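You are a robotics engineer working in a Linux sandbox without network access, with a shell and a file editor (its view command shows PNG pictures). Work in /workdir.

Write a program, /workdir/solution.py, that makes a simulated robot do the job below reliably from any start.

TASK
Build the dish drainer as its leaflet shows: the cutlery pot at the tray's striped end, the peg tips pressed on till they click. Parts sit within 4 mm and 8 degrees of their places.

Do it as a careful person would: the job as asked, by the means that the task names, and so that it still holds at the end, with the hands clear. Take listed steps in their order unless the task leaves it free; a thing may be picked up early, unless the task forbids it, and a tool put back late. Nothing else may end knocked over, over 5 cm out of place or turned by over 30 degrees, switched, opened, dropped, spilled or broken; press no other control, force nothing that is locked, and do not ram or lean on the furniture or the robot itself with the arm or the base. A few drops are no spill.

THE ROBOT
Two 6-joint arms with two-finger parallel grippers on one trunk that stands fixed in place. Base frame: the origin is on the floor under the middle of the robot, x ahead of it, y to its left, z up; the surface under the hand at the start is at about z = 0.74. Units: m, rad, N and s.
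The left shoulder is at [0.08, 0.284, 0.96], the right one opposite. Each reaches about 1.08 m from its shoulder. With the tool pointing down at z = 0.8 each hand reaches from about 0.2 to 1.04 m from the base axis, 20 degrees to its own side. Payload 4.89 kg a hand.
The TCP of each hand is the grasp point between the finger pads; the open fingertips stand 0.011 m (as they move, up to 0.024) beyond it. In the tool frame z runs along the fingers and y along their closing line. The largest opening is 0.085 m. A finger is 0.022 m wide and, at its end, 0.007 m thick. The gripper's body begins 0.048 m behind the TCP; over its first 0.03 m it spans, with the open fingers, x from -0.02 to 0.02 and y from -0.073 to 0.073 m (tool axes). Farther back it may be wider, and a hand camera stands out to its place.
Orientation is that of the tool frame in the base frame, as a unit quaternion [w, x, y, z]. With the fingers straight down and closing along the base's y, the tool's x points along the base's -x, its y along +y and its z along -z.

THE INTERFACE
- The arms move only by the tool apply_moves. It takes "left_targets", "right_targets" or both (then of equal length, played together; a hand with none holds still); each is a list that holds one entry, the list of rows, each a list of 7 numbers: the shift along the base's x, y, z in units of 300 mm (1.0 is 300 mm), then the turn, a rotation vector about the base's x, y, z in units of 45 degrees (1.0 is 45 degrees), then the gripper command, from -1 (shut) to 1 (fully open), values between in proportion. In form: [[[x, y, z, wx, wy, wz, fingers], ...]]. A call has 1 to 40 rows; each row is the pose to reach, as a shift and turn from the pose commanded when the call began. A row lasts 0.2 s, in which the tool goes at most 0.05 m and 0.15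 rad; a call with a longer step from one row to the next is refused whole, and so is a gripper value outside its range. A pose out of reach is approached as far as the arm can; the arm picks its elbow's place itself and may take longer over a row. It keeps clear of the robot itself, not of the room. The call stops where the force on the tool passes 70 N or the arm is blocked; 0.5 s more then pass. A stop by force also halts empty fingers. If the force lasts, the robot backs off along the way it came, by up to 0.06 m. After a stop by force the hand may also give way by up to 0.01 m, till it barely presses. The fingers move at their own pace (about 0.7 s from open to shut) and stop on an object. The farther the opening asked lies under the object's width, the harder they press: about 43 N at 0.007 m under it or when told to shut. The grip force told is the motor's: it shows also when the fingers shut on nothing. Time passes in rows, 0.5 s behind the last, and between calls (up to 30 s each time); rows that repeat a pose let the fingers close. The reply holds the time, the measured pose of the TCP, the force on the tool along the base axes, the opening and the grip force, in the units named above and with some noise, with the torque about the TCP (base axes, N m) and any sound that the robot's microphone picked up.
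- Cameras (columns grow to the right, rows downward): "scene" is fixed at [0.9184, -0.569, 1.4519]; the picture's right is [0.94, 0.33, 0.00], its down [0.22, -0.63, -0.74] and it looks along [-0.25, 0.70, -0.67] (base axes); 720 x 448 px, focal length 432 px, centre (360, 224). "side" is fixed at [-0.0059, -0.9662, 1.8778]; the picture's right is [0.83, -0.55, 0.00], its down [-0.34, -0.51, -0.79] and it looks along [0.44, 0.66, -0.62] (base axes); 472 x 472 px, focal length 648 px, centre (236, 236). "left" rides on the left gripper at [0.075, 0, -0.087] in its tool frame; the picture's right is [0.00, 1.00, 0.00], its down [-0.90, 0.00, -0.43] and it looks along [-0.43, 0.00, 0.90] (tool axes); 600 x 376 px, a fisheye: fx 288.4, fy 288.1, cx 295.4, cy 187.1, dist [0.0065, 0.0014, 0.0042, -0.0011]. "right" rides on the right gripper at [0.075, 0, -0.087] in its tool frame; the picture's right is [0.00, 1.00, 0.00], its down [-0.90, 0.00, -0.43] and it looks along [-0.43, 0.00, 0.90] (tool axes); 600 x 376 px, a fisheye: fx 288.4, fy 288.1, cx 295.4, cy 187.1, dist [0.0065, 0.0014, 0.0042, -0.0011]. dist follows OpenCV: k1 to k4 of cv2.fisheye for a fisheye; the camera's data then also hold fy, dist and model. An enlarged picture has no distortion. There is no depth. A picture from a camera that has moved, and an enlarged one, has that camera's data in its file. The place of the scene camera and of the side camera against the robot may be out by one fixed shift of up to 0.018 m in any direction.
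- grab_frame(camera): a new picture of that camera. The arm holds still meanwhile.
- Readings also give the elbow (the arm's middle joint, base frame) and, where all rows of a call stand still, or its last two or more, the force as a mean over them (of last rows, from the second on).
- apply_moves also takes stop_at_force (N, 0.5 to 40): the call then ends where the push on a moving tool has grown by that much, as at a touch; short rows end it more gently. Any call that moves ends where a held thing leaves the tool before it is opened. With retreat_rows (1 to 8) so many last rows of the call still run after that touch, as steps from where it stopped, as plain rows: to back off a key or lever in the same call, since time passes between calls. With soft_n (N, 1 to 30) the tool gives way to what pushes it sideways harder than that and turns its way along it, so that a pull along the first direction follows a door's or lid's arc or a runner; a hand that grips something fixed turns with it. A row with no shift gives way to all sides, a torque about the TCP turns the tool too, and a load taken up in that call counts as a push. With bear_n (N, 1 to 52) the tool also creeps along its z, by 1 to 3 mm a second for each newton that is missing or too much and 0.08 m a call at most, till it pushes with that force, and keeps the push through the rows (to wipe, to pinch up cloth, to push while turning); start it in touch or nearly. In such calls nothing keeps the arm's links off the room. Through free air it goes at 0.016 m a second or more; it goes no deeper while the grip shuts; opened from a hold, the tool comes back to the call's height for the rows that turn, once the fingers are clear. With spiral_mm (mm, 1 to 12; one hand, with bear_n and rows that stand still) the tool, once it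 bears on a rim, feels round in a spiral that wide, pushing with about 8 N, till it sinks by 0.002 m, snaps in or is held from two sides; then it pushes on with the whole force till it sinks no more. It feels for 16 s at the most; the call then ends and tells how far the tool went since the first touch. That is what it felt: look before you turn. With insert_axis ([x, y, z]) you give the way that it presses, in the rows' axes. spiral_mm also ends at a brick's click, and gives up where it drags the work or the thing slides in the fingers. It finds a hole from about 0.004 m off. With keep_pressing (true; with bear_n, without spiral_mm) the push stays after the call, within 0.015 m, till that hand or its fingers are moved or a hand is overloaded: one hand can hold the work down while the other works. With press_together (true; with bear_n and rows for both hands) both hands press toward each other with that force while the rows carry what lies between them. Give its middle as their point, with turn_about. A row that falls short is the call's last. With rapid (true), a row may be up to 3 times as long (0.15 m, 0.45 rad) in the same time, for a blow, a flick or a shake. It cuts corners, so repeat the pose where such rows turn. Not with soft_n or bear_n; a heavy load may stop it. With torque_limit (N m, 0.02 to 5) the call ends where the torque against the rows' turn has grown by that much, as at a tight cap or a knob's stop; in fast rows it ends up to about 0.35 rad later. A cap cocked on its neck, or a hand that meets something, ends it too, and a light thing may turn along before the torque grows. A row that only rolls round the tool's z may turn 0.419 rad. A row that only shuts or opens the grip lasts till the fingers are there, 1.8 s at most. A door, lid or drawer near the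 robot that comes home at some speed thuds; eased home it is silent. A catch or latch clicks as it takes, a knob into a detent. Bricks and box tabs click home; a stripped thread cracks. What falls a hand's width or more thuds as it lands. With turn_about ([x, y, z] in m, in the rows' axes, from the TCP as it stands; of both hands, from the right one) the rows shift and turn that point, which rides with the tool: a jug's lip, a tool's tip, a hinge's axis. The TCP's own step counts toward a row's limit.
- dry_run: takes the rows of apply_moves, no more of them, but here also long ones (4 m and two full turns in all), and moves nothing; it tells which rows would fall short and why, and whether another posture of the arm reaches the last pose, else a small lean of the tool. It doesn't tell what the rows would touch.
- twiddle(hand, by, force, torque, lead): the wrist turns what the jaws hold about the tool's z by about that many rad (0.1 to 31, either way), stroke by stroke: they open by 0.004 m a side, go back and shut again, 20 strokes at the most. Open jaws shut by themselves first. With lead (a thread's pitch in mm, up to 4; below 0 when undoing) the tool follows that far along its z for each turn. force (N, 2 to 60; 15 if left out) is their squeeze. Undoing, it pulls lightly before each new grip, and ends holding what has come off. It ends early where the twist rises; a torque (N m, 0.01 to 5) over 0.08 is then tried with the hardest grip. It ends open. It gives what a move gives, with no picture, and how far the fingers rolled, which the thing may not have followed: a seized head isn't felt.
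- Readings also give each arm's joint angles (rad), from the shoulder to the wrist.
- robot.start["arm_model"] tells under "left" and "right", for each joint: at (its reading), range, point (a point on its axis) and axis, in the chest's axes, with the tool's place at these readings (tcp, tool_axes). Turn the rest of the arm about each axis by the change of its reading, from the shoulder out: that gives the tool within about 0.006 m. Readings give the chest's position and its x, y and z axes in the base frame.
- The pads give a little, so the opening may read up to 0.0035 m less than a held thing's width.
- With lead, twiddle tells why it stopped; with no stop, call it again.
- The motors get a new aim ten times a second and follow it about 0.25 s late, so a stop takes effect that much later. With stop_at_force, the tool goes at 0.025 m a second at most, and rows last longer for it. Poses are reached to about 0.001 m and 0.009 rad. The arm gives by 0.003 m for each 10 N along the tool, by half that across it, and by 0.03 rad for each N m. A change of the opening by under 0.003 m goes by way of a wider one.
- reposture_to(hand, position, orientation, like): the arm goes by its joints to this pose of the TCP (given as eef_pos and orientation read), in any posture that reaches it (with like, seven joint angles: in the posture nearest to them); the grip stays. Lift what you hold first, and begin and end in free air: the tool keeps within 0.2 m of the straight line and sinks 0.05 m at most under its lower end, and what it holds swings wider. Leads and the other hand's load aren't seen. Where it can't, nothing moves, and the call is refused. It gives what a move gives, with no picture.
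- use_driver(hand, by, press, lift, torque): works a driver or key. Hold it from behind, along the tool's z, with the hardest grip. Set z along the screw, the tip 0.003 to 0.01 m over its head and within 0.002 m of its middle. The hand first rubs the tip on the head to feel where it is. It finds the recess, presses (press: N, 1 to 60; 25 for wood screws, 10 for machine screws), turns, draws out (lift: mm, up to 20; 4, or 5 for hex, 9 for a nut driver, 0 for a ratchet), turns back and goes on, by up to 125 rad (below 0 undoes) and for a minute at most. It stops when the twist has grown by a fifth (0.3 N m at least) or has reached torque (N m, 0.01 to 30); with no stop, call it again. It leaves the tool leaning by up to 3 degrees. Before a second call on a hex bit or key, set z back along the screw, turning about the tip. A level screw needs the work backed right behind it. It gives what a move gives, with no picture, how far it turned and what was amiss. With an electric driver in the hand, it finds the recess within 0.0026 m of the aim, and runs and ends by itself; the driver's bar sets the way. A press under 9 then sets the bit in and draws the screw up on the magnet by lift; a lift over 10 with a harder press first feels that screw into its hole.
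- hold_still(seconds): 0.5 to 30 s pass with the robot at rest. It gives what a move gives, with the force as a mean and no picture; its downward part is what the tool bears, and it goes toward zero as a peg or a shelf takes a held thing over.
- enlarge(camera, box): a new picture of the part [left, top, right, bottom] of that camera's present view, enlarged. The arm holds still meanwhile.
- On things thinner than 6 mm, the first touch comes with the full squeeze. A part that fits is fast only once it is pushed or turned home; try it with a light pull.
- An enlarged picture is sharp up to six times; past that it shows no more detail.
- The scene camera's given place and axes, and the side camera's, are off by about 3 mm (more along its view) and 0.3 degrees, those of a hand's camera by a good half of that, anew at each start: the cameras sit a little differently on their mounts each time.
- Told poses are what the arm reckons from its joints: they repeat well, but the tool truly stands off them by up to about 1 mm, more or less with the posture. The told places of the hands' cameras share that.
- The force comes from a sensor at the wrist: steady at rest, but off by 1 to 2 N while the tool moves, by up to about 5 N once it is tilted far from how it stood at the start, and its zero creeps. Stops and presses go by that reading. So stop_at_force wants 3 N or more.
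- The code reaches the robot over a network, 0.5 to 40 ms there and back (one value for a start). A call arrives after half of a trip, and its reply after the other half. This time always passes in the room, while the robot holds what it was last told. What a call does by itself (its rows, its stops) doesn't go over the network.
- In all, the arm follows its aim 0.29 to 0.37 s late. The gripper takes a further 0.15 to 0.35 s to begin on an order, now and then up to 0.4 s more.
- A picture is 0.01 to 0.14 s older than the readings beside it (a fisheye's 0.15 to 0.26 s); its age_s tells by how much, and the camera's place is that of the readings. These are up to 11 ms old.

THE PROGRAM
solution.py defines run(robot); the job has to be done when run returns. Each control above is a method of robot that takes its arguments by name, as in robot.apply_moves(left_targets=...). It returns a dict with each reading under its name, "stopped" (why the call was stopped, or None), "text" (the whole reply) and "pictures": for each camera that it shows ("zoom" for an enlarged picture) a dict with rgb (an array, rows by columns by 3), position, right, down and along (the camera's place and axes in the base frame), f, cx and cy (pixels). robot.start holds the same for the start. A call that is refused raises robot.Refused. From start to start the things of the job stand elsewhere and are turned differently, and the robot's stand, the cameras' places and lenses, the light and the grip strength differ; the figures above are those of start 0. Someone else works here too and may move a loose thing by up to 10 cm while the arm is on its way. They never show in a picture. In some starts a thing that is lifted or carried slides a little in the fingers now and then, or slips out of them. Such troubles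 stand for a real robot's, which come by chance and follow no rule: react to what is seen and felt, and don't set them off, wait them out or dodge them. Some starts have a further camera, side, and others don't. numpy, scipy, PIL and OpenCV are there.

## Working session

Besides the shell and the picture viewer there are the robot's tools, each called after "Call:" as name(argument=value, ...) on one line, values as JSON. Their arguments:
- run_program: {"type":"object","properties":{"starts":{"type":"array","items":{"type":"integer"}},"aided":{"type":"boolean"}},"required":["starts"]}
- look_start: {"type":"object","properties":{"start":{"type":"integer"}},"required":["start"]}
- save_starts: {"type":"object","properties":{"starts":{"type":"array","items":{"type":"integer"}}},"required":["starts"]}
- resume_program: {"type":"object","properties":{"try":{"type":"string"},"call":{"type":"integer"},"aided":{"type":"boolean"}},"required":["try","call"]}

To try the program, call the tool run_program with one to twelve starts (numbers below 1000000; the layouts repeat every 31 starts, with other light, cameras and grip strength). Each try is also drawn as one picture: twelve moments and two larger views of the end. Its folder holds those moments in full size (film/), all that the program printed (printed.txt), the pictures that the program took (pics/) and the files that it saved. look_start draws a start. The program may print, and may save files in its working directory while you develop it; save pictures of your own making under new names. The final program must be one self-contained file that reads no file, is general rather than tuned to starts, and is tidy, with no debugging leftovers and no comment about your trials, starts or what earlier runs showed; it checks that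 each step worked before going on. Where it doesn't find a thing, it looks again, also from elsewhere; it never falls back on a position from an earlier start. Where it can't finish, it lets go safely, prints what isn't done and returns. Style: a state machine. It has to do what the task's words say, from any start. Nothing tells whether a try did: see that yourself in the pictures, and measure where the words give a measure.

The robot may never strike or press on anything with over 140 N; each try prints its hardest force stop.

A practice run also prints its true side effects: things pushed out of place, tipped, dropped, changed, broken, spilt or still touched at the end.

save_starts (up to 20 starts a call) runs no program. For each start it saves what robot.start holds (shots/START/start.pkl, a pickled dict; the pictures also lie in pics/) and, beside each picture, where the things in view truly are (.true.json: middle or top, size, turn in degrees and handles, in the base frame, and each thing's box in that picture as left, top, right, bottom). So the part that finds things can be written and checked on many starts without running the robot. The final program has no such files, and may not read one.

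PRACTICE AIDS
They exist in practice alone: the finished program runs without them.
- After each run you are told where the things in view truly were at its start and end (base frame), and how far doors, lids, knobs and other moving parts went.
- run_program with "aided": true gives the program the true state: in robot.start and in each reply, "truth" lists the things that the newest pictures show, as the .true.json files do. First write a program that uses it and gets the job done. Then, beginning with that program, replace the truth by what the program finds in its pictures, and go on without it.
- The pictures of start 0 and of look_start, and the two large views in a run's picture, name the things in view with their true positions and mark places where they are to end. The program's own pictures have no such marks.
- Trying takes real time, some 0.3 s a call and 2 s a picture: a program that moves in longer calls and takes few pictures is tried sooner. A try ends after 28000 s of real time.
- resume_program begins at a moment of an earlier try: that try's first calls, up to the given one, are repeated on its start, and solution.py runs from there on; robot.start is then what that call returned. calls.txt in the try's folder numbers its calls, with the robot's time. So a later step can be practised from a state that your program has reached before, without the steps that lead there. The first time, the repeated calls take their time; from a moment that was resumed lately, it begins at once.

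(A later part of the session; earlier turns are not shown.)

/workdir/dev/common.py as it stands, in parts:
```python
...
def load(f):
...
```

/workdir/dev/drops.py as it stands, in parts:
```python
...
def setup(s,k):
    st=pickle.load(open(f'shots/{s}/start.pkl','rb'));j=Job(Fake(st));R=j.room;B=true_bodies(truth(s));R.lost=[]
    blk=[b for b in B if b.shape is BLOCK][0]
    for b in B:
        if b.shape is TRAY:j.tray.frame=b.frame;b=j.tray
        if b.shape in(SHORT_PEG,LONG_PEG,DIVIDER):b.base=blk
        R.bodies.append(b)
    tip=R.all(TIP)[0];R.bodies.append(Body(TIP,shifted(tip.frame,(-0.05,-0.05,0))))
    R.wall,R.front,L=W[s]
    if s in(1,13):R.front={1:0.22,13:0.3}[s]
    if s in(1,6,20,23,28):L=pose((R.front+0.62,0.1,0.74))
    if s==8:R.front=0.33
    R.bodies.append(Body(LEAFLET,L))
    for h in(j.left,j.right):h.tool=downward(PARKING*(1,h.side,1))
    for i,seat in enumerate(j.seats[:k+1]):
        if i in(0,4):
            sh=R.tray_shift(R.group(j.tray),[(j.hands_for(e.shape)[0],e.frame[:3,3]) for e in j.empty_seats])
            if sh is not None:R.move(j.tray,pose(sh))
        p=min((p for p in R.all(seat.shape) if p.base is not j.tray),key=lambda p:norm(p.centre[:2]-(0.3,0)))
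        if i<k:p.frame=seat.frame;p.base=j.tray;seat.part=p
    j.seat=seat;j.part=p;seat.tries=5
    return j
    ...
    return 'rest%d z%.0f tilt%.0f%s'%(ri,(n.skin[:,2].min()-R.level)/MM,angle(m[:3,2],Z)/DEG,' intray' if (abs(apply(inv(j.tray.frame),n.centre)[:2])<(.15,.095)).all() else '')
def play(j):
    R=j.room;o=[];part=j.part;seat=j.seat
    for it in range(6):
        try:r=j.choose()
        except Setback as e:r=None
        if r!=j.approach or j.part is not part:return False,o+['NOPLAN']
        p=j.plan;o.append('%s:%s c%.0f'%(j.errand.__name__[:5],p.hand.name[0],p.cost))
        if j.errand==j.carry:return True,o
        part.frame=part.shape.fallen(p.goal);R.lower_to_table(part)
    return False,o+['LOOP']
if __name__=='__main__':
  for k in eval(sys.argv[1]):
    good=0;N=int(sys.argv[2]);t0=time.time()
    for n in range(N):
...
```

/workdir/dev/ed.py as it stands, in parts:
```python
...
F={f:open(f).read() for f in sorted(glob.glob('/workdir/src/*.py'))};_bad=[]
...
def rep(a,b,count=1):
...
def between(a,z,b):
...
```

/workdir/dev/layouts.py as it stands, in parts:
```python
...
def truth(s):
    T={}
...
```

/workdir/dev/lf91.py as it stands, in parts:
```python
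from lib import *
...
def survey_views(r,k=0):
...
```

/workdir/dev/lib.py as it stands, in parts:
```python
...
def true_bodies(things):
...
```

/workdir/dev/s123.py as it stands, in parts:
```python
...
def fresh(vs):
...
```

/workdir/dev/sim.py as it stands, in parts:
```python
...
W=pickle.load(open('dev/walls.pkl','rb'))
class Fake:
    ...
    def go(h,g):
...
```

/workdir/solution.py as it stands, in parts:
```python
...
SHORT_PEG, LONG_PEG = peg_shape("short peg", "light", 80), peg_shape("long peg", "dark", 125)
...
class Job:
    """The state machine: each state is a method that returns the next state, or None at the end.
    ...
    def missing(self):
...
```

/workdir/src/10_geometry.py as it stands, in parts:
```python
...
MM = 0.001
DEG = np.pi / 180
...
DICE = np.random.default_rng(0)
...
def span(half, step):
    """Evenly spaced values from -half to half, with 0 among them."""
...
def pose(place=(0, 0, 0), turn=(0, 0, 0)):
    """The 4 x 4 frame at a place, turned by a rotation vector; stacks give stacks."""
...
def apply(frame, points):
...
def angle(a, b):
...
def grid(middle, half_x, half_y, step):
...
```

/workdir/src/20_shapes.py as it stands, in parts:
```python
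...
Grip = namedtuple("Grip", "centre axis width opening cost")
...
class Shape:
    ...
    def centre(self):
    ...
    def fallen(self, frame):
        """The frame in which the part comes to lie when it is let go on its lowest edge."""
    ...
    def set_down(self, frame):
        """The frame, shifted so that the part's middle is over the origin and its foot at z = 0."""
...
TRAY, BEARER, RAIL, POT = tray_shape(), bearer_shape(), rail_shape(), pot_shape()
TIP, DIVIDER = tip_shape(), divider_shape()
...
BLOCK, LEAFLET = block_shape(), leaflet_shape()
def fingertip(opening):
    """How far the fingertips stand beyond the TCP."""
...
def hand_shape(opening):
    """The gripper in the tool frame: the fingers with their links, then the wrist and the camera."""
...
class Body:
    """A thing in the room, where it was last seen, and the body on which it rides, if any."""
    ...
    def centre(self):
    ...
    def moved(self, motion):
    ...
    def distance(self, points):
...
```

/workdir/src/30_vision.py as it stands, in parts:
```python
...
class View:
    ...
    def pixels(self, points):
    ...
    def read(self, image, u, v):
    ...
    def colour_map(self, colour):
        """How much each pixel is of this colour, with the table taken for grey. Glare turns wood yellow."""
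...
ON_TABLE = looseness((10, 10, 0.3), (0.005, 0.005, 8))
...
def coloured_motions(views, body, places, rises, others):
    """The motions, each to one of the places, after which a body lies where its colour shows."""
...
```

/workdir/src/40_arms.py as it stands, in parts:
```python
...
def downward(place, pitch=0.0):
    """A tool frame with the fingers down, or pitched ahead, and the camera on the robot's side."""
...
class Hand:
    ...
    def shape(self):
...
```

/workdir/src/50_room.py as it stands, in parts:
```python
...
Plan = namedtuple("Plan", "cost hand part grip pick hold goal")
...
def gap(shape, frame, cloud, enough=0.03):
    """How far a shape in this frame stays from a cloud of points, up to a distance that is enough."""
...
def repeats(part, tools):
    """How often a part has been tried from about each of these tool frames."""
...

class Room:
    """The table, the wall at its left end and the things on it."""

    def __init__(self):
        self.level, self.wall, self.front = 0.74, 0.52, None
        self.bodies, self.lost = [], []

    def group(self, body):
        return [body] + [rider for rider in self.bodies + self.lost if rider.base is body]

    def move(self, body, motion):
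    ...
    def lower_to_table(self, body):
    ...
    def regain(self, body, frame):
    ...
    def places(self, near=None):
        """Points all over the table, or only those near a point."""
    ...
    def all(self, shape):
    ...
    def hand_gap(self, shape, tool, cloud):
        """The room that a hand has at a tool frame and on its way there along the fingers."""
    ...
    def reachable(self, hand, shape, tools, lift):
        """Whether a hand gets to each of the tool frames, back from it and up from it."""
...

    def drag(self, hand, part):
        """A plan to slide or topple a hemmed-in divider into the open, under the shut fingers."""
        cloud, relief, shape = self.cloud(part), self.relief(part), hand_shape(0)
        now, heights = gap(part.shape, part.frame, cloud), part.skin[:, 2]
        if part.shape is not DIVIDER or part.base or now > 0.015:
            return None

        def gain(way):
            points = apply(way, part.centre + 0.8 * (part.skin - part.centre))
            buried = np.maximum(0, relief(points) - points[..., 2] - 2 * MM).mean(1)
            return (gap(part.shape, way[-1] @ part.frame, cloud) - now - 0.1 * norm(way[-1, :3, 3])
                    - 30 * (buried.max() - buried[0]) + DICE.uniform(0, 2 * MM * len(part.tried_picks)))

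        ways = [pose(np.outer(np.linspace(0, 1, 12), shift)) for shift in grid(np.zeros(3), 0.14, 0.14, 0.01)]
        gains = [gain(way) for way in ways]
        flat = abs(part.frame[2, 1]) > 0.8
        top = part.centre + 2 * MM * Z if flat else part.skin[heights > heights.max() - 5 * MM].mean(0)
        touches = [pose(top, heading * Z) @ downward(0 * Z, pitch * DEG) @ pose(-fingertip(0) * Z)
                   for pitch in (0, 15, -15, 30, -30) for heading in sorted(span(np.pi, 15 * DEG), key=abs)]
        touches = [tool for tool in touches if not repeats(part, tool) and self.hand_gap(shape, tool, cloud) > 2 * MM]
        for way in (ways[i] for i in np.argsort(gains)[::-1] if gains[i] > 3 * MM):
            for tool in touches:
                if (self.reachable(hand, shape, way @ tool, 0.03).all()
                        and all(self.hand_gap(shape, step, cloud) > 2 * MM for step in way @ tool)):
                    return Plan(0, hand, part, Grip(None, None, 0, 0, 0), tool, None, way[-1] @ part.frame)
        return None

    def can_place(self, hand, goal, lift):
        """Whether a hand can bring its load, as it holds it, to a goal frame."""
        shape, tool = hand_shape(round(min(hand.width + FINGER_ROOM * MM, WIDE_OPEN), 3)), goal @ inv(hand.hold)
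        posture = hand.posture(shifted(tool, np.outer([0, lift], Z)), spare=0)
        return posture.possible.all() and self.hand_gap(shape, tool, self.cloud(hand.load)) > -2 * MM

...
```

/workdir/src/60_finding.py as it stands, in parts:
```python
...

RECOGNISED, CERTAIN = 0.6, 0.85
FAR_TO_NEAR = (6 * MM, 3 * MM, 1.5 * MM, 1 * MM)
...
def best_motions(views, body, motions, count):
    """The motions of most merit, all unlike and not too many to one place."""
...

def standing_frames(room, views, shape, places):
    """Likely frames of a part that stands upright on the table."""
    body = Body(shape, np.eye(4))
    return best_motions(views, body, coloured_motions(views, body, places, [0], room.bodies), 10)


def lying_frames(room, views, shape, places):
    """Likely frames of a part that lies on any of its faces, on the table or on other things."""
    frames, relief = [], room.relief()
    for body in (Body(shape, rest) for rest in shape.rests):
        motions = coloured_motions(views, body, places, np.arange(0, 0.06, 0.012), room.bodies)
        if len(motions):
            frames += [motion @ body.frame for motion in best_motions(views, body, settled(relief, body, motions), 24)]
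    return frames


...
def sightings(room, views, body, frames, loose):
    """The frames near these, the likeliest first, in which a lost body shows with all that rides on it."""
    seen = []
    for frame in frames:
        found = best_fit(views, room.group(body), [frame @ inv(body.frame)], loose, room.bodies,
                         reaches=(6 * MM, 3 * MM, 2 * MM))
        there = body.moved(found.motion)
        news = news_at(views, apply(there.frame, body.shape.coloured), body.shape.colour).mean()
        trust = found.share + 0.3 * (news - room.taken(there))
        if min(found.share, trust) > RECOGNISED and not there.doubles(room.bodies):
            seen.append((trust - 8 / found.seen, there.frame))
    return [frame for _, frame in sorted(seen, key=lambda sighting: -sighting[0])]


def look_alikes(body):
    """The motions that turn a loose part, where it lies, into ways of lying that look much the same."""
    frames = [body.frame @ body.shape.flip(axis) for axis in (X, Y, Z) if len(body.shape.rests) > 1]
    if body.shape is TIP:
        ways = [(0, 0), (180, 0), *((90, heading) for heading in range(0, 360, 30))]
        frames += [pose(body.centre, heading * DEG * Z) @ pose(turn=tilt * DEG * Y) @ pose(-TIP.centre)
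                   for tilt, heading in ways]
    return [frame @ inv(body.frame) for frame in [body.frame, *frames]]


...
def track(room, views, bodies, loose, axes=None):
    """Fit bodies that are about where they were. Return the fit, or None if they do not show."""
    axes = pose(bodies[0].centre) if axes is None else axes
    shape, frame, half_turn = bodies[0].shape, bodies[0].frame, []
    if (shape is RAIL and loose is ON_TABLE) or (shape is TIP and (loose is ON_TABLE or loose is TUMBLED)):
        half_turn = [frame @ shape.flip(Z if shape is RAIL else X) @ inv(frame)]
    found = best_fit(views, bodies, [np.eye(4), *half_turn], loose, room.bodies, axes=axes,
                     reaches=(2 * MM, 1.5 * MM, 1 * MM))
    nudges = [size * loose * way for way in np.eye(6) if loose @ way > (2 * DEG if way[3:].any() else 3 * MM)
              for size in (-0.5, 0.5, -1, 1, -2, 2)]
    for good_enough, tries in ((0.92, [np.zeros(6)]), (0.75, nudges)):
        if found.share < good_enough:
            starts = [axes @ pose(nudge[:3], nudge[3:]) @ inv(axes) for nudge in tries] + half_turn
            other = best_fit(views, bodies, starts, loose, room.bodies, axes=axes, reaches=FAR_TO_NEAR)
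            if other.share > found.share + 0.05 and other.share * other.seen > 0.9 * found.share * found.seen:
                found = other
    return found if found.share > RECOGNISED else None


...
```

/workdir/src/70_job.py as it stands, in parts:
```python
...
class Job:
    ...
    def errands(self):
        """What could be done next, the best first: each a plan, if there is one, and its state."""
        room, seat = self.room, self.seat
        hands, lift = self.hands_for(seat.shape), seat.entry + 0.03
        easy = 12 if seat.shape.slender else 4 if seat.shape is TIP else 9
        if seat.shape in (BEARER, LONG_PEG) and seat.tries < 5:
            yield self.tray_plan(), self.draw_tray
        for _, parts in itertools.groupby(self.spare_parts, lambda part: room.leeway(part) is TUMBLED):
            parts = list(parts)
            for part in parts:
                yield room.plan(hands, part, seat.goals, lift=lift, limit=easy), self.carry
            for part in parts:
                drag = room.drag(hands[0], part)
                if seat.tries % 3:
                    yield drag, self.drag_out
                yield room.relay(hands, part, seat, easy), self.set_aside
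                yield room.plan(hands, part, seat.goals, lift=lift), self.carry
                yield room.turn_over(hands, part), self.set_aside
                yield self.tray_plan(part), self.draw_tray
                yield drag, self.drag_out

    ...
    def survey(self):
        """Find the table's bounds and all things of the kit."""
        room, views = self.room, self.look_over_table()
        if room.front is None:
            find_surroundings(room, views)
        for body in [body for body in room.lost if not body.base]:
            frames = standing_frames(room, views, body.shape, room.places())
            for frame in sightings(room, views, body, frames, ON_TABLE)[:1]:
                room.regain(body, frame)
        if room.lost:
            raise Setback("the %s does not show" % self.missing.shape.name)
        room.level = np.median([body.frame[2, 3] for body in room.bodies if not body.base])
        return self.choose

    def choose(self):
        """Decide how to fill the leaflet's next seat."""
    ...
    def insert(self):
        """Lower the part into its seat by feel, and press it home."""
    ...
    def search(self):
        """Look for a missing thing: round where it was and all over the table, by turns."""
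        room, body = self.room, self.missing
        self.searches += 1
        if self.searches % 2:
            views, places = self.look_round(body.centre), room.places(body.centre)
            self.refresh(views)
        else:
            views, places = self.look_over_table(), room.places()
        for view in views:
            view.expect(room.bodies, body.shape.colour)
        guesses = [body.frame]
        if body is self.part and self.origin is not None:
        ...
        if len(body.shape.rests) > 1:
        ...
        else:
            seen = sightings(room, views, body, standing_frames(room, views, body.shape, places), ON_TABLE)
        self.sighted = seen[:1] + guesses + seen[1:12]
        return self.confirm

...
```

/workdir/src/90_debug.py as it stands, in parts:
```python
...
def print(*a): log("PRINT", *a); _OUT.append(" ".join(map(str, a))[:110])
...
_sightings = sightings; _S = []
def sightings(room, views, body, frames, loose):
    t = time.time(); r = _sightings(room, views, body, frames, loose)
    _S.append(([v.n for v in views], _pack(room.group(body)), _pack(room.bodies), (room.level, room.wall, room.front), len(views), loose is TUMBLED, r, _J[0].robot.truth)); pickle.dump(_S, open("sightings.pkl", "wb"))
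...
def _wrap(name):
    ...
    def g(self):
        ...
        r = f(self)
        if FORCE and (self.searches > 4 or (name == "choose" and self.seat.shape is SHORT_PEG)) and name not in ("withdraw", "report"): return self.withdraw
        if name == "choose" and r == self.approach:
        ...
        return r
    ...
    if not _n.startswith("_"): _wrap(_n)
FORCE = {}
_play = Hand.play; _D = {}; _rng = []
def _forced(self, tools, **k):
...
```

```bash
cd /workdir/dev; export OMP_NUM_THREADS=1; cat ed.py; cat sim.py; sed -n '/^class Body/,$p' ../src/20_shapes.py; cat > g112.py <<'E'
from lf91 import *
vs=survey_views('022_start112',0);T=pose((.958,.102,.74),85*DEG*Z);m=apply(T,RAIL.coloured)[::3]
for v in vs[2:]:
    u,w=v.pixels(m);print(v.read(v.free,u,w)*1,v.read(v.colour_map('light'),u,w),v.read(v.colour_map('wood'),u,w));print(v.read(v.rgb,u,w).astype(int).tolist())
    r,g,b=np.moveaxis(np.log(cv2.GaussianBlur(v.rgb,(0,0),0.8)+8),2,0);red,yellow=r-g,g-b;grey=(np.hypot(red,yellow)<0.2)&(g>4.4);a,c=np.median(red[grey]),np.median(yellow[grey]);print('  cast',a,c,'chroma',v.read(np.hypot(red-a,yellow-c),u,w),'hue',v.read(np.arctan2(yellow-c,red-a)/DEG,u,w))
E
python g112.py
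```

```text
# transactional edit helpers: nothing is written unless the whole script passes
import glob,atexit,sys
F={f:open(f).read() for f in sorted(glob.glob('/workdir/src/*.py'))};_bad=[]
_h=sys.excepthook
def _hook(*a):_bad.append(1);print('EDIT FAILED (nothing written):',str(a[1])[:300])
sys.excepthook=_hook
atexit.register(lambda:_bad or [open(f,'w').write(t) for f,t in F.items()])
def _hits(a):
    h=[f for f in F if a in F[f]];m=[f for f in h if 'debug' not in f];return m or h
def rep(a,b,count=1):
    hits=_hits(a);n=sum(F[f].count(a) for f in hits)
    assert n>=1 and (count==0 or n==count),(n,a)
    for f in hits:F[f]=F[f].replace(a,b)
def between(a,z,b):
    hits=_hits(a);assert len(hits)==1,(hits,a)
    t=F[hits[0]];assert t.count(a)==1,a;i=t.index(a);assert not z or z in t[i+len(a):],('end',z);j=t.index(z,i+len(a)) if z else len(t);F[hits[0]]=t[:i]+b+t[j:]
# offline planning check on true layouts (no robot, no pictures)
import sys,time;sys.path.insert(0,'/workdir/dev')
from lib import *
W=pickle.load(open('dev/walls.pkl','rb'))
class Fake:
    Refused=KeyError
    def __init__(s,st):s.start=st
    def grab_frame(s,camera):return s.start
def sim(s,perturb=None):
    st=pickle.load(open(f'shots/{s}/start.pkl','rb'));j=Job(Fake(st));R=j.room;B=true_bodies(truth(s));R.lost=[]
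    blk=[b for b in B if b.shape is BLOCK][0]
    for b in B:
        if b.shape is TRAY:j.tray.frame=b.frame;b=j.tray
        if b.shape in(SHORT_PEG,LONG_PEG,DIVIDER):b.base=blk
        R.bodies.append(b)
    tip=R.all(TIP)[0];R.bodies.append(Body(TIP,shifted(tip.frame,(-0.05,-0.05,0))))
    R.wall,R.front,L=pickle.load(open('dev/room_%d.pkl'%s,'rb'));R.bodies+=[Body(LEAFLET,f) for f in L];o=[];t0=time.time()
    if perturb:perturb(R)
    def go(h,g):
        w=R.route(h,g);P=h.posture(np.array(w))
        if (P.stretch>0.812).any() or (abs(P.roll)>3.0).any():o.append('!reach')
        h.tool=g
        if h.load:h.load.frame=g@h.hold
    for h in(j.left,j.right):h.tool=downward(PARKING*(1,h.side,1))
    try:
      for it in range(30):
        if j.choose()!=j.approach:break
        p=j.plan;h=p.hand;part=j.part;tilt=angle(p.pick[:3,2],-Z)/DEG
        if part is j.tray:o.append('tray%s'%((p.goal-part.frame)[:2,3]*100).round())
        elif tilt>1 or (j.errand==j.set_aside) or p.cost>1.4:o.append('%s%s:%s%.0f°c%.0f'%('RELAY ' if (j.errand==j.set_aside) else '',part.shape.name[:4],h.name[0],tilt,p.cost))
        h.opening=h.width=p.grip.opening;go(h,p.pick@pose(-STANDOFF*Z));hold=p.hold
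        if part is not j.tray:
            part.base=None;h.load,h.hold=part,hold;h.opening=0;h.width=p.grip.width;h.tool=shifted(p.pick,0.03*Z);go(h,shifted(p.goal,((0 if (j.errand==j.set_aside) else j.seat.entry)+0.025)*Z)@inv(hold));h.load=None
            if not (j.errand==j.set_aside):j.seat.part=part;part.base=j.tray
        R.move(part,(part.shape.fallen(p.goal) if j.errand==j.set_aside else p.goal)@inv(part.frame));h.tool=p.goal@inv(hold)@pose(-STANDOFF*Z)
    except Setback as e:o.append('FAIL %s (%s)'%(e,j.part.shape.name))
    print(s,sum(bool(x.part) for x in j.seats),*o,'%.0fs'%(time.time()-t0),flush=True)
if __name__=='__main__':
    for s in eval(sys.argv[1]):sim(s)
class Body:
    """A thing in the room, where it was last seen, and the body on which it rides, if any."""

    def __init__(self, shape, frame, base=None):
        self.shape, self.frame, self.base = shape, frame, base
        self.tried_picks = []

    @property
    def centre(self):
        return apply(self.frame, self.shape.centre)

    @property
    def skin(self):
        return apply(self.frame, self.shape.skin)

    def moved(self, motion):
        return Body(self.shape, motion @ self.frame)

    def doubles(self, others):
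        """Whether this is one of the other bodies over again."""
        return any(other.shape is self.shape and norm(other.centre - self.centre) < 0.015 for other in others)

    def distance(self, points):
        return box_distance(apply(inv(self.frame), points), self.shape.boxes)

    def hides(self, points, eye, grow):
        back = inv(self.frame)
        return behind_boxes(apply(back, points), apply(back, eye), self.shape.boxes, grow)
[1 1 1 1 1 1 1] [1. 1. 1. 1. 1. 1. 1.] [1. 1. 1. 1. 1. 1. 1.]
[[255, 234, 176], [245, 201, 115], [241, 205, 138], [254, 223, 158], [254, 226, 170], [255, 232, 172], [255, 231, 177]]
  cast 0.00040745735 0.068520546 chroma [0.22 0.5  0.35 0.29 0.24 0.24 0.21] hue [68.37 66.8  63.82 64.78 62.6  66.55 63.68]
[0 0 0 0 0 0 0] [0.   0.   0.   0.63 0.   0.03 0.  ] [0.   0.64 0.54 0.63 0.41 0.03 0.52]
[[235, 226, 190], [59, 50, 41], [52, 43, 35], [232, 210, 162], [54, 46, 37], [233, 221, 181], [53, 45, 36]]
  cast 0.022276402 0.094876766 chroma [0.08 0.16 0.15 0.16 0.14 0.1  0.15] hue [76.68 36.06 26.8  63.62 32.23 72.62 31.88]
[1 0 1 0 1 1 1] [0.   0.   0.   0.31 0.   0.14 0.  ] [0.   0.06 0.   1.   0.   0.14 0.  ]
[[234, 226, 190], [57, 51, 43], [234, 226, 194], [70, 59, 45], [234, 229, 199], [232, 220, 179], [233, 227, 199]]
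  cast 0.02237773 0.088355064 chroma [0.08 0.11 0.06 0.2  0.05 0.11 0.04] hue [80.22 32.23 79.05 47.79 88.78 73.59 85.71]
[1 1 1 1 1 1 1] [0.   1.   0.   0.48 0.   0.16 0.  ] [0.   1.   0.   0.48 0.   0.16 0.  ]
[[255, 244, 200], [253, 220, 154], [254, 247, 206], [255, 231, 180], [253, 245, 205], [255, 237, 189], [254, 247, 207]]
  cast 0.0365057 0.10440111 chroma [0.09 0.25 0.07 0.15 0.07 0.12 0.07] hue [87.63 66.49 96.97 69.36 95.5  74.93 96.08]
```

```bash
cd /workdir/dev; export OMP_NUM_THREADS=1; cat > e2.py <<'E'
from ed import *
between('def standing_frames(room, views, shape, places):','def lying_frames','''def standing_frames(room, views, shape, places):
    """Likely frames of a part that stands upright on the table; along its length they are least sure."""
    body = Body(shape, np.eye(4))
    frames = best_motions(views, body, coloured_motions(views, body, places, [0], room.bodies), 10)
    return frames + [frame @ pose(slide * shape.size * X) for frame in frames[:3] for slide in (-0.035, 0.035)]


''')
rep('''def look_alikes(body):''','''def standing_sightings(room, views, body, places):
    """The sightings of an upright body. Glare may hide its colour in some views, so each is also tried alone."""
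    seen = sightings(room, views, body, standing_frames(room, views, body.shape, places), ON_TABLE)
    for view in views:
        seen = seen or sightings(room, views, body, standing_frames(room, [view], body.shape, places), ON_TABLE, CLEAR)
    return seen


def look_alikes(body):''')
rep('RECOGNISED, CERTAIN = 0.6, 0.85','RECOGNISED, CLEAR, CERTAIN = 0.6, 0.75, 0.85')
rep('((0.92, [np.zeros(6)]), (0.75, nudges))','((0.92, [np.zeros(6)]), (CLEAR, nudges))')
rep('def sightings(room, views, body, frames, loose):\n    """The','def sightings(room, views, body, frames, loose, enough=RECOGNISED):\n    """The')
rep('if min(found.share, trust) > RECOGNISED and','if min(found.share, trust) > enough and')
rep('''            frames = standing_frames(room, views, body.shape, room.places())
            for frame in sightings(room, views, body, frames, ON_TABLE)[:1]:''','''            for frame in standing_sightings(room, views, body, room.places())[:1]:''')
rep('seen = sightings(room, views, body, standing_frames(room, views, body.shape, places), ON_TABLE)\n        self.sighted','seen = standing_sightings(room, views, body, places)\n        self.sighted')
F['/workdir/src/90_debug.py']=F['/workdir/src/90_debug.py'].replace('def sightings(room, views, body, frames, loose):\n    t = time.time(); r = _sightings(room, views, body, frames, loose)','def sightings(room, views, body, frames, loose, *a):\n    t = time.time(); r = _sightings(room, views, body, frames, loose, *a)')
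E
python e2.py
cat > svall.py <<'E'
# replay first surveys; report misses, errors against the layout's truth, fallback use and phantom finds
from s123 import *
import lib,time
_s=lib.sightings;calls=[]
def sp(*a):r=_s(*a);calls.append(len(r));return r
lib.sightings=sp
for d in sorted((d for p in sys.argv[1:] for d in glob.glob(f'/workdir/runs/{p}*')),key=lambda d:int(d.split('start')[1])):
    r=d.split('/')[-1];n=int(r.split('start')[1]);vs=survey_views(r);R=fresh(vs);T=true_bodies(truth(n%31));o=[];t0=time.time()
    for b in [b for b in R.lost if not b.base]:
        calls.clear();s=standing_sightings(R,vs,b,R.places())
        if not s:o.append('MISS '+b.shape.name);continue
        R.regain(b,s[0])
        if len(calls)>1:o.append('fallback '+b.shape.name)
        t=min((t for t in T if t.shape is b.shape),key=lambda t:norm(t.centre-b.centre));e=norm((t.centre-b.centre)[:2])/MM;a=min(angle((b.frame@f)[:3,0],t.frame[:3,0]) for f in b.shape.flips)/DEG
        if b.shape is not TIP and (e>6 or a>4):o.append('off %s %.0fmm %.0f°'%(b.shape.name,e,a))
    t1=time.time()-t0
    for S in(RAIL,BEARER,TIP,POT):
        b=Body(S,np.eye(4));calls.clear();s=standing_sightings(R,vs,b,R.places())
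        if s:o.append('PHANTOM%d %s %s'%(len(calls),S.name,(s[0][:2,3]*1000).round()))
    print(n,'%.0fs'%t1,*o,end=' | ',flush=True)
E
timeout 560 python svall.py 022
```

```text
112 32s fallback rail PHANTOM1 tip [ 828. -299.] | 113 22s PHANTOM1 pot [ 770. -290.] | 114 27s PHANTOM1 tip [866. -64.] PHANTOM1 pot [ 976. -365.] | 115 26s PHANTOM1 tip [ 896. -322.] | 116 26s PHANTOM1 tip [ 841. -285.] | 117 26s PHANTOM1 tip [ 735. -255.] PHANTOM1 pot [ 744. -281.] | 118 32s fallback tray PHANTOM1 tip [ 987. -280.] PHANTOM1 pot [ 955. -329.] | 119 29s PHANTOM1 tip [ 938. -266.] | 
```

```bash
cd /workdir/dev; export OMP_NUM_THREADS=1; cat > e3.py <<'E'
from ed import *
rep('''class Room:
''','''def hemming(part, others):
    """How closely other bodies stand round the middle of a part: up to 0.03 m for each one."""
    middle = part.centre
    clouds = (other.skin for other in others if other.distance(middle[None])[0] < 0.06)
    return sum((0.03 - gap(part.shape, part.frame, cloud[norm(cloud - middle, axis=1) < 0.06])) ** 2 / 0.03
               for cloud in clouds)


class Room:
''')
between('    def drag(self, hand, part):','    def can_place','''    def lies_low(self, body):
        return body.skin[:, 2].max() < self.level + 0.036

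    def drag(self, hands, part):
        """A plan to make room round a hemmed-in part, by sliding it or a neighbour under the shut fingers."""
        neighbours = [other for other in self.bodies if other is not part and hemming(part, [other]) > 6 * MM]
        if part.base or not neighbours or not (part.shape is DIVIDER or self.lies_low(part)):
            return None
        for body in [part, *neighbours]:
            if not body.base and (body.shape is DIVIDER or (body.shape in (BEARER, RAIL) and self.lies_low(body))):
                plan = self.slide(hands, body, self.ways_out(body, part))
                if plan:
                    return plan
        return None

    def ways_out(self, body, part):
        """The straight ways for a body over the table that make room round a part, the best first."""
        relief = self.relief(body)
        others = [other for other in self.bodies if other is not body and other.distance(body.centre[None])[0] < 0.3]
        core = body.skin + np.clip(0.2 * (body.centre - body.skin), -4 * MM, 4 * MM)

        def cost(way):
            points, there = apply(way, core), body.moved(way[-1])
            buried = np.maximum(0, relief(points) - points[..., 2] - 2 * MM).mean(1)
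            if there.centre[0] < self.front + 0.04 or points[-1, :, 1].max() > self.wall:
                return 1
            tight = hemming(there, others)
            if body is not part:
                tight += hemming(part, [there])
            return tight + 0.1 * norm(way[-1, :3, 3]) + 30 * (buried.max() - buried[0])

        ways = [pose(np.outer(np.linspace(0, 1, 12), shift)) for shift in grid(np.zeros(3), 0.14, 0.14, 0.01)]
        costs = np.array([cost(way) for way in ways]) - DICE.uniform(0, 2 * MM * len(body.tried_picks), len(ways))
        staying = cost(np.eye(4)[None])
        return [ways[i] for i in np.argsort(costs) if costs[i] < staying - 3 * MM and norm(ways[i][-1, :3, 3]) > 0.012]

    def slide(self, hands, body, ways):
        """A plan to slide or topple a body along the first of these ways that a hand can go."""
        cloud, shape, skin = self.cloud(body), hand_shape(0), body.skin
        if np.ptp(skin[:, 2]) < 0.036:
            skin = skin[norm((skin - body.centre)[:, :2], axis=1) < 0.02]
        top = skin[skin[:, 2] > skin[:, 2].max() - 5 * MM].mean(0)
        touches = [pose(top, heading * Z) @ downward(0 * Z, pitch * DEG) @ pose(-fingertip(0) * Z)
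                   for pitch in (0, 15, -15, 30, -30) for heading in sorted(span(np.pi, 15 * DEG), key=abs)]
        touches = [tool for tool in touches if not repeats(body, tool) and self.hand_gap(shape, tool, cloud) > 2 * MM]
        for way, hand, tool in itertools.product(ways[:40], hands, touches):
            if (self.reachable(hand, shape, way @ tool, 0.03).all()
                    and all(self.hand_gap(shape, step, cloud) > 2 * MM for step in way @ tool)):
                return Plan(0, hand, body, Grip(None, None, 0, 0, 0), tool, None, way[-1] @ body.frame)
        return None

''')
rep('drag = room.drag(hands[0], part)','drag = room.drag(hands, part)')
E
python e3.py; cd ..; sed -i 's/R.tray_shift(R.group(j.tray),\[(j.hands_for(e.shape)\[0\],e.frame\[:3,3\]) for e in j.empty_seats\])/R.tray_shift(j.tray,[(j.hands_for(e.shape)[0],e.frame[:3,3]) for e in j.empty_seats],())/' dev/drops.py
python - <<'E'
t=open('/workdir/dev/drops.py').read()
i=t.index('    R.wall,R.front,L=W[s]');j=t.index('    for h in(j.left')
t=t[:i]+"    R.wall,R.front,L=pickle.load(open('dev/room_%d.pkl'%s,'rb'));R.bodies+=[Body(LEAFLET,f) for f in L]\n"+t[j:]
i=t.index('def play');j=t.index("if __name__")
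t=t[:i]+'''def play(j):
    R=j.room;o=[];part=j.part;seat=j.seat
    for it in range(7):
        t=time.time()
        try:r=j.choose()
        except Setback as e:r=None
        if r!=j.approach:return False,o+['NOPLAN']
        p=j.plan;o.append('%s%s:%s c%.0f'%(j.errand.__name__[:5],'' if p.part is part else '('+p.part.shape.name+')',p.hand.name[0],p.cost)+(' %.0fs'%(time.time()-t) if time.time()-t>8 else ''))
        if j.errand==j.carry:return True,o
        if j.errand!=j.set_aside:o[-1]+=str(((p.goal-p.part.frame)[:2,3]*100).round());R.move(p.part,p.goal@inv(p.part.frame));continue
        p.part.frame=p.part.shape.fallen(p.goal);R.lower_to_table(p.part)
    return False,o+['LOOP']
'''+t[j:]
t=t.replace('seat.tries=5','seat.tries=6')
open('/workdir/dev/drops.py','w').write(t)
E
cat > dev/d122.py <<'E'
import sys;sys.path.insert(0,'/workdir/dev')
from drops import *
for rest in (1,0,2):
  for g in (0,4,8,12,16,20):
    j=setup(29,1);R=j.room;rail=max(R.all(RAIL),key=lambda b:b.centre[1]);p=j.part
    p.frame=rail.frame@pose((0.01,(13+(14 if rest==1 else 11)+g)*MM,0))@BEARER.set_down(BEARER.rests[rest]);print(rest,g,*play(j)[1],flush=True)
j=setup(29,1);R=j.room;a,b=sorted(R.all(RAIL),key=lambda b:b.centre[1]);b.frame=a.frame@pose((0.03,0.062,0));j.part.frame=a.frame@pose((0.01,0.031,0))@BEARER.rests[1];print('between',*play(j)[1])
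E
python dev/d122.py
```

```text
1 0 drag_:l c0[0. 3.] carry:l c8
1 4 drag_:l c0[0. 3.] carry:l c8
1 8 drag_:l c0[0. 2.] carry:l c9
1 12 drag_:l c0[0. 2.] carry:l c8
1 16 drag_:l c0[-1.  1.] set_a:l c9 carry:l c0
1 20 set_a:l c3 10s carry:l c8
0 0 carry:l c4
0 4 carry:l c3
0 8 carry:l c2
0 12 carry:l c2
0 16 carry:l c2
0 20 carry:l c2
2 0 drag_:l c0[0. 3.] set_a:l c5 32s set_a:l c2 11s carry:l c8
2 4 drag_:l c0[0. 3.] set_a:l c5 30s set_a:l c2 10s carry:l c8
2 8 drag_:l c0[0. 2.] set_a:l c5 32s set_a:l c2 11s carry:l c8
2 12 drag_:l c0[0. 2.] set_a:l c5 27s set_a:l c2 11s carry:l c8
2 16 drag_:l c0[-1.  1.] set_a:l c6 33s set_a:l c2 11s carry:l c8
2 20 set_a:l c10 22s set_a:l c2 9s carry:l c8
between drag_(rail):l c0[ 0. -2.] drag_:l c0[-1. -1.] draw_(tray):l c0 33s[-18.   0.] drag_(rail):l c0[ 0. -2.] carry:l c8
```

```bash
cd /workdir/dev; export OMP_NUM_THREADS=1; cat > e4.py <<'E'
from ed import *
between('def hemming(part, others):','class Room:','''def hemming(part, others):
    """How closely other bodies stand round the middle of a part: up to 1 for each of them."""
    middle = part.centre
    clouds = (other.skin for other in others if other.distance(middle[None])[0] < 0.07)
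    return sum((1 - gap(part.shape, part.frame, cloud[norm(cloud - middle, axis=1) < 0.07], 0.05) / 0.05) ** 2
               for cloud in clouds)


''')
between('    def drag(self, hands, part):','    def can_place','''    def drag(self, hands, part):
        """A plan to make room round a hemmed-in part, by sliding it or a neighbour under the shut fingers."""
        neighbours = [other for other in self.bodies if other is not part and hemming(part, [other]) > 0.45]
        if part.base or not neighbours or not (part.shape is DIVIDER or self.lies_low(part)):
            return None
        plans = [self.slide(hands, body, part) for body in [part, *neighbours] if not body.base
                 and (body.shape is DIVIDER or (body.shape in (BEARER, RAIL) and self.lies_low(body)))]
        return min(filter(None, plans), key=lambda plan: plan.cost + 0.2 * (plan.part is not part), default=None)

    def ways_out(self, body, part):
        """The straight ways for a body over the table that make room round a part, cheapest first, with costs."""
        relief, others = self.relief(body), [other for other in self.bodies if other not in (body, part)]
        core = body.skin + np.clip(0.2 * (body.centre - body.skin), -4 * MM, 4 * MM)

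        def cost(way):
            points, there = apply(way, core), body.moved(way[-1])
            buried = np.maximum(0, relief(points) - points[..., 2] - 2 * MM).mean(1)
            astray = there.centre[0] < self.front + 0.04 or points[-1, :, 1].max() > self.wall
            return (hemming(there, others) + (body is not part and hemming(part, [there])) + 3 * astray
                    + 3 * norm(way[-1, :3, 3]) + (buried.max() - buried[0]) / MM)

        ways = [pose(np.outer(np.linspace(0, 1, 12), shift)) for shift in grid(np.zeros(3), 0.14, 0.14, 0.01)
                if norm(shift) > 0.012]
        costs = np.array([cost(way) for way in ways]) - cost(ways[0][:1])
        costs -= DICE.uniform(0, 0.07 * len(body.tried_picks), len(ways))
        return [(ways[i], costs[i]) for i in np.argsort(costs)[:60] if costs[i] < -0.1]

    def slide(self, hands, body, part):
        """A plan to slide or topple a body along the best way out that a hand can go."""
        cloud, shape, skin = self.cloud(body), hand_shape(0), body.skin
        if body.shape is not DIVIDER or abs(body.frame[2, 1]) > 0.8:
            skin = skin[norm((skin - body.centre)[:, :2], axis=1) < 0.02]
        top = skin[skin[:, 2] > skin[:, 2].max() - 5 * MM].mean(0)
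        touches = [pose(top, heading * Z) @ downward(0 * Z, pitch * DEG) @ pose(-fingertip(0) * Z)
                   for pitch in (0, 15, -15, 30, -30) for heading in sorted(span(np.pi, 15 * DEG), key=abs)]
        touches = [tool for tool in touches if not repeats(body, tool) and self.hand_gap(shape, tool, cloud) > 2 * MM]
        for (way, cost), hand, tool in itertools.product(self.ways_out(body, part), hands, touches):
            if (self.reachable(hand, shape, way @ tool, 0.03).all()
                    and all(self.hand_gap(shape, step, cloud) > 2 * MM for step in way @ tool)):
                return Plan(cost, hand, body, Grip(None, None, 0, 0, 0), tool, None, way[-1] @ body.frame)
        return None

''')
rep('top = skin[skin[:, 2] > skin[:, 2].max() - 5 * MM].mean(0)','top = skin[skin[:, 2] > skin[:, 2].max() - 3.5 * MM].mean(0)')
E
python e4.py; cd ..; sed -i 's/for rest in (1,0,2):/for rest in (1,):/' dev/d122.py; python dev/d122.py; grep -n "c1[3-6][0-9]\b" runs/022_start122/calls.txt | head -0; sed -n '76,100p;125,140p' runs/022_start122/calls.txt | tr '\n' ';'
```

```text
1 0 drag_:l c-1[0. 5.] carry:l c8
1 4 drag_:l c-1[0. 4.] carry:l c8
1 8 drag_:l c-1[0. 4.] carry:l c8
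1 12 drag_:l c-0[0. 3.] carry:l c8
1 16 drag_:l c-0[0. 3.] carry:l c8
1 20 set_a:l c3 9s carry:l c8
between drag_(rail):l c-1[0. 4.] drag_(rail):l c-0[11. -4.] carry:l c8
76 158.9 s grab_frame;77 162.4 s apply_moves;78 162.5 s grab_frame;79 165.8 s apply_moves;80 165.8 s grab_frame;81 169.4 s apply_moves;82 169.4 s grab_frame;83 202.3 s apply_moves;84 202.3 s enlarge;85 205.5 s apply_moves;86 205.5 s enlarge;87 208.3 s apply_moves;88 208.4 s enlarge;89 218.6 s apply_moves;90 218.6 s grab_frame;91 218.6 s enlarge;92 220.2 s apply_moves;93 222.5 s apply_moves;94 223.9 s apply_moves;95 225.8 s apply_moves;96 227.7 s apply_moves;97 237.1 s apply_moves;98 237.2 s grab_frame;99 237.2 s enlarge;100 239.6 s apply_moves;125 319.5 s apply_moves;126 321.4 s apply_moves;127 332.3 s apply_moves;128 334.2 s apply_moves;129 337.3 s apply_moves;130 339.6 s apply_moves;131 339.6 s grab_frame;132 342.8 s apply_moves;133 342.9 s grab_frame;134 346.3 s apply_moves;135 346.3 s grab_frame;136 349.4 s apply_moves;137 349.4 s grab_frame;138 352.8 s apply_moves;139 352.9 s grab_frame;140 385.6 s apply_moves;
```

```bash
cd /workdir; python - <<'E'
f='src/90_debug.py';t=open(f).read()
t=t.replace('FORCE = {}\n','''HINT = (0.73, 0.33)
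_survey = Job.survey
def survey(self):
    try: return _survey(self)
    except Setback:
        if not HINT or self.room.front is None: raise
        self.missing.frame = pose((*HINT, 0.74)); return self.search
Job.survey = survey
STOP = LONG_PEG
FORCE = {}
''').replace('if FORCE and (self.searches > 4 or (name == "choose" and self.seat.shape is SHORT_PEG))','if STOP and (self.searches > 4 or (name == "choose" and self.seat.shape is STOP))')
open(f,'w').write(t)
E
cat build.sh; ./build.sh
```

```text
#!/bin/bash
# build.sh [final]
cd /workdir
python - "$1" <<'PY'
import glob,sys
fs=sorted(glob.glob('src/[0-8]*.py' if sys.argv[1]=='final' else 'src/*.py'))
open('solution.py','w').write('\n\n\n'.join(open(f).read().strip('\n') for f in fs)+'\n')
PY
python -c "import solution" && rm -rf __pycache__ && wc -l solution.py
2187 solution.py
```

Call:
resume_program(try="022_start122", call=130, aided=true)

```text
start 122: the program ran to its end; ended at 659 s after 154 calls; force stops 0; side effects: none; picture: runs/023_start122/film.png
truly, at the start (base frame, m): enamel drainer tray middle [0.636, 0.074, 0.747], turned -91.0 degrees; notched bearer middle [0.719, 0.398, 0.754], turned -84.0 degrees; drilled rail middle [0.655, 0.261, 0.753], turned -1.0 degrees; notched bearer middle [0.487, 0.45, 0.754], turned 101.0 degrees; drilled rail middle [0.719, 0.316, 0.753], turned 3.0 degrees; short peg middle [0.552, -0.158, 0.784], turned -90.0 degrees; short peg middle [0.552, -0.206, 0.784], turned -90.0 degrees; short peg middle [0.602, -0.158, 0.784], turned -90.0 degrees; short peg middle [0.602, -0.206, 0.784], turned -90.0 degrees; short peg middle [0.652, -0.158, 0.784], turned -90.0 degrees; short peg middle [0.652, -0.206, 0.784], turned -90.0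 degrees; long peg middle [0.702, -0.158, 0.806], turned -90.0 degrees; long peg middle [0.702, -0.206, 0.806], turned -90.0 degrees; cutlery pot middle [0.697, -0.318, 0.782], turned -174.0 degrees; pot divider middle [0.757, -0.182, 0.793], turned -90.0 degrees; peg tip middle [0.572, -0.298, 0.749], turned 159.0 degrees
truly, at the end (base frame, m): enamel drainer tray middle [0.595, 0.055, 0.747], turned -90.0 degrees; notched bearer middle [0.595, -0.05, 0.758], turned -90.0 degrees; drilled rail middle [0.546, 0.056, 0.769], turned -90.0 degrees; notched bearer middle [0.596, 0.16, 0.758], turned 90.0 degrees; drilled rail middle [0.646, 0.055, 0.769], turned -90.0 degrees; short peg middle [0.552, -0.158, 0.784], turned -90.0 degrees; short peg middle [0.552, -0.206, 0.784], turned -90.0 degrees; short peg middle [0.602, -0.158, 0.784], turned -90.0 degrees; short peg middle [0.602, -0.206, 0.784], turned -90.0 degrees; short peg middle [0.652, -0.158, 0.784], turned -90.0 degrees; short peg middle [0.652, -0.206, 0.784], turned -90.0 degrees; long peg middle [0.702, -0.158, 0.806], turned -90.0 degrees; long peg middle [0.702, -0.206, 0.806], turned -90.0 degrees; cutlery pot middle [0.697, -0.318, 0.782], turned -174.0 degrees; pot divider middle [0.757, -0.182, 0.793], turned -90.0 degrees; peg tip middle [0.572, -0.298, 0.749], turned 159.0 degrees
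Not done: a long peg is not fitted; a long peg is 
seated 4 calls 154 480s {'grab': 51, 'appl': 276, 'enla': 38}
```

```bash
cd /workdir; sed -n '/SURVEY/,$p' runs/023_start122/log.txt | cut -c1-170 | sed -n '1,200p' | grep -v "^     c[0-9]* t[0-9]* [lr] n[0-9]*  \[" | head -60; sed -n '/DRAG_OUT/,/CHOOSE/p' runs/023_start122/log.txt | cut -c1-200
```

```text
SURVEY 
   find#0 v12 tray 8 [595.2  55.2 741.6] r[-90.3  -0.   -0. ] 1.1s
   find#1 v12 peg block 2 [ 651.7 -181.2  740.1] r[0.1 0.  0. ] 3.6s
   find#2 v12 pot 9 [ 680.  -318.8  739.7] r[-175.    0.    0.] 1.1s
   find#3 v12 rail 7 [654.2 261.2 742.2] r[-1.1  0.   0. ] 1.5s
   find#4 v12 rail 3 [719.9 303.3 742.2] r[4.1 0.  0. ] 1.2s
   find#5 v12 bearer 5 [595.  159.  739.9] r[180.   0.  -0.] 1.0s
   find#6 v12 bearer 0 [] 0.7s
   find#7 v12 bearer 0 [] 1.3s
   find#8 v12 bearer 0 [] 1.7s
   find#9 v12 bearer 0 [] 0.0s
   find#10 v12 bearer 0 [] 1.4s
   find#11 v12 bearer 0 [] 1.6s
   find#12 v12 bearer 0 [] 1.3s
   find#13 v12 tip 12 [ 571.9 -297.6  739.9] r[-0. -0. -0.] 0.7s
   find#14 v12 tip 10 [ 468.4 -236.7  740. ] r[-0. -0.  0.] 0.8s
SEARCH 
   track#0 v17 tray(1) share 0.98 n308 d[ 0.1  0.1 -0.2] t[-0.   0.  -0.2] -> [595.3  55.2 741.4] r[-90.5  -0.   -0. ]
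   track#1 v17 peg block(1) share 0.88 n155 d[ 0.2 -0.6 -0.1] t[-0.   0.  -0.5] -> [ 651.8 -181.8  740. ] r[-0.3  0.   0. ]
   gone v17 bearer True 0.39 497/955
   find#15 v17 bearer 3 [728.5 346.9 751. ] r[ 3.8 -0.3 86.8] 8.1s
CONFIRM 
   confirm#2 v20 bearer starts 3 share 0.86 n445 [728.6 347.3 752.3] r[ 4.   0.  90.1]
   confirm#3 v20 bearer starts 4 share 0.86 n444 [728.7 347.3 752.1] r[-176.     0.1  -90.1]
RESUME 
CHOOSE 
   plan bearer left cost 0.6 grip [ 0.  0. 19.] tilt 0 carry 0.0s goal [596.2 160.2 745.4] r[-0.5  0.   0. ]
APPROACH bearer
   track#4 v22 bearer(1) share 0.86 n312 d[0.2 0.9 0.4] t[-0.  -0.  -0.1] -> [595.2 159.9 740.3] r[179.8   0.   -0. ]
GRASP bearer
     c51 t484 l n8 stop_a=8 [595.2 160.2 774.4] F [ 0.6 -0.5  0. ] w35.3 g0
CARRY bearer
   track#5 v23 bearer(1) share 0.90 n94 d[0.5 0.1 2.6] t[ 0.   2.6 -0.2] -> [616.6 220.3 807.9] r[-1.1  2.5  0.2]
   track#6 v25 tray(1) share 1.00 n163 d[ 0.1 -0.2 -0.2] t[ 0.   0.  -0.1] -> [595.4  55.  741.2] r[-90.6  -0.   -0. ]
INSERT bearer
     c59 t495 l n4 stop_a=7 [595.1 159.4 790.4] F [ 0.4  0.5 -0.4] w22.0 g32
     c60 t497 l n7 stop_a=7 [595.4 159.3 781. ] F [ 1.  -0.2 -0.3] w22.0 g32
     c61 t498 l n3 stop_a=10 [595.1 160.5 777.2] F [0.7 0.  3.7] w22.0 g32
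     c62 t500 l n4 bear_n=9 [595.  160.1 774. ] F [2.2 0.4 5.7] w22.0 g31
CHECK bearer
   track#7 v27 tray(1) share 0.99 n199 d[-0.1 -0.3 -0.1] t[ 0. -0.  0.] -> [595.3  54.7 741.1] r[-90.6  -0.   -0. ]
   track#8 v27 bearer(1) share 0.94 n294 d[-0.   0.7 -0.1] t[0. 0. 0.] -> [596.3 160.4 745. ] r[-0.5  0.   0. ]
   OFF [-0.   0.7 -0.1] r[0. 0. 0.]
CHOOSE 
   plan bearer left cost -0.8 grip 0 tilt 0 drag_out 2.5s goal [718.7 387.3 752.1] r[-176.     0.1  -90.1]
APPROACH bearer
   track#9 v29 bearer(1) share 0.94 n156 d[-0.2  0.2  0.8] t[-0.1  0.3 -0. ] -> [728.5 347.5 752.9] r[-176.    -0.2  -90. ]
DRAG_OUT bearer
     c71 t517 l n20 stop_a=4 [729.8 335.1 786.4] F [0.1 0.2 0.6] w0.0 g25 stopped in row 17 (left hand): the force on the tool changed by as much as was asked; the comman
     c72 t519 l n8 bear_n=5 [720.  374.7 786.3] F [ 1.1 -1.8  5.3] w0.0 g22
   track#10 v31 bearer(1) share 0.95 n272 d[ 0.6 -0.4 -0.2] t[0.4 0.1 0.2] -> [719.2 386.6 752.7] r[-175.8   -0.3  -90.4]
CHOOSE 
   plan bearer left cost 8.4 grip [ 0.   0.  27.5] tilt 30 carry 0.6s goal [594.3 -50.3 745.1] r[-0.6  0.   0. ]
APPROACH bearer
   track#11 v33 bearer(1) share 0.84 n383 d[-0.1 -0.4 -0.4] t[-0.4 -0.3  0.1] -> [719.  386.2 752.2] r[-175.7   -0.   -90. ]
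GRASP bearer
     c82 t535 l n8 stop_a=8 [722.  356.  757.9] F [ 0.5 -0.5 -0.8] w85.3 g0
CARRY bearer
   track#12 v34 bearer(1) share 0.99 n91 d[-0.2 -1.1 -5. ] t[-0.4  0.1  0.1] -> [594.2   8.3 770.4] r[-0.4  0.5 -0.5]
   track#13 v36 tray(2) share 0.99 n190 d[ 0.3  0.7 -0.1] t[0.  0.  0.1] -> [595.6  55.4 740.9] r[-90.5  -0.   -0. ]
DRAG_OUT bearer
     c70 t513 l n4  [729.2 335.1 806.8] F [ 0.3 -0.1 -0.5] w0.0 g24
     c71 t517 l n20 stop_a=4 [729.8 335.1 786.4] F [0.1 0.2 0.6] w0.0 g25 stopped in row 17 (left hand): the force on the tool changed by as much as was asked; the commanded pose now lies on the row's
     c72 t519 l n8 bear_n=5 [720.  374.7 786.3] F [ 1.1 -1.8  5.3] w0.0 g22
     c73 t521 l n6  [719.8 375.1 834. ] F [ 0.5  0.2 -0.2] w0.0 g24
     c74 t523 l n4  [719.8 375.1 834. ] F [ 0.4  0.6 -0.2] w40.0 g0
   track#10 v31 bearer(1) share 0.95 n272 d[ 0.6 -0.4 -0.2] t[0.4 0.1 0.2] -> [719.2 386.6 752.7] r[-175.8   -0.3  -90.4]
CHOOSE 
DRAG_OUT rail
     c103 t572 l n4  [655.5 260.9 811.3] F [0.3 0.  0.4] w0.0 g26
     c104 t576 l n20 stop_a=4 [656.  260.6 790.2] F [ 0.1 -0.5  0.4] w0.0 g25 stopped in row 17 (left hand): the force on the tool changed by as much as was asked; the commanded pose now lies on the r
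     c105 t580 l n15 bear_n=5 [754.3 231.1 790.4] F [-1.2  0.   4.9] w0.0 g22
     c106 t582 l n6  [754.7 231.5 838.1] F [ 0.1 -0.5  0. ] w0.0 g26
     c107 t584 l n4  [754.7 231.5 838.1] F [ 0.2 -0.2  0.2] w40.0 g0
   track#17 v42 rail(1) share 1.00 n317 d[-0.2  0.2 -0.3] t[0. 0. 0.] -> [753.9 231.3 742.1] r[-1.1  0.   0. ]
CHOOSE 
```

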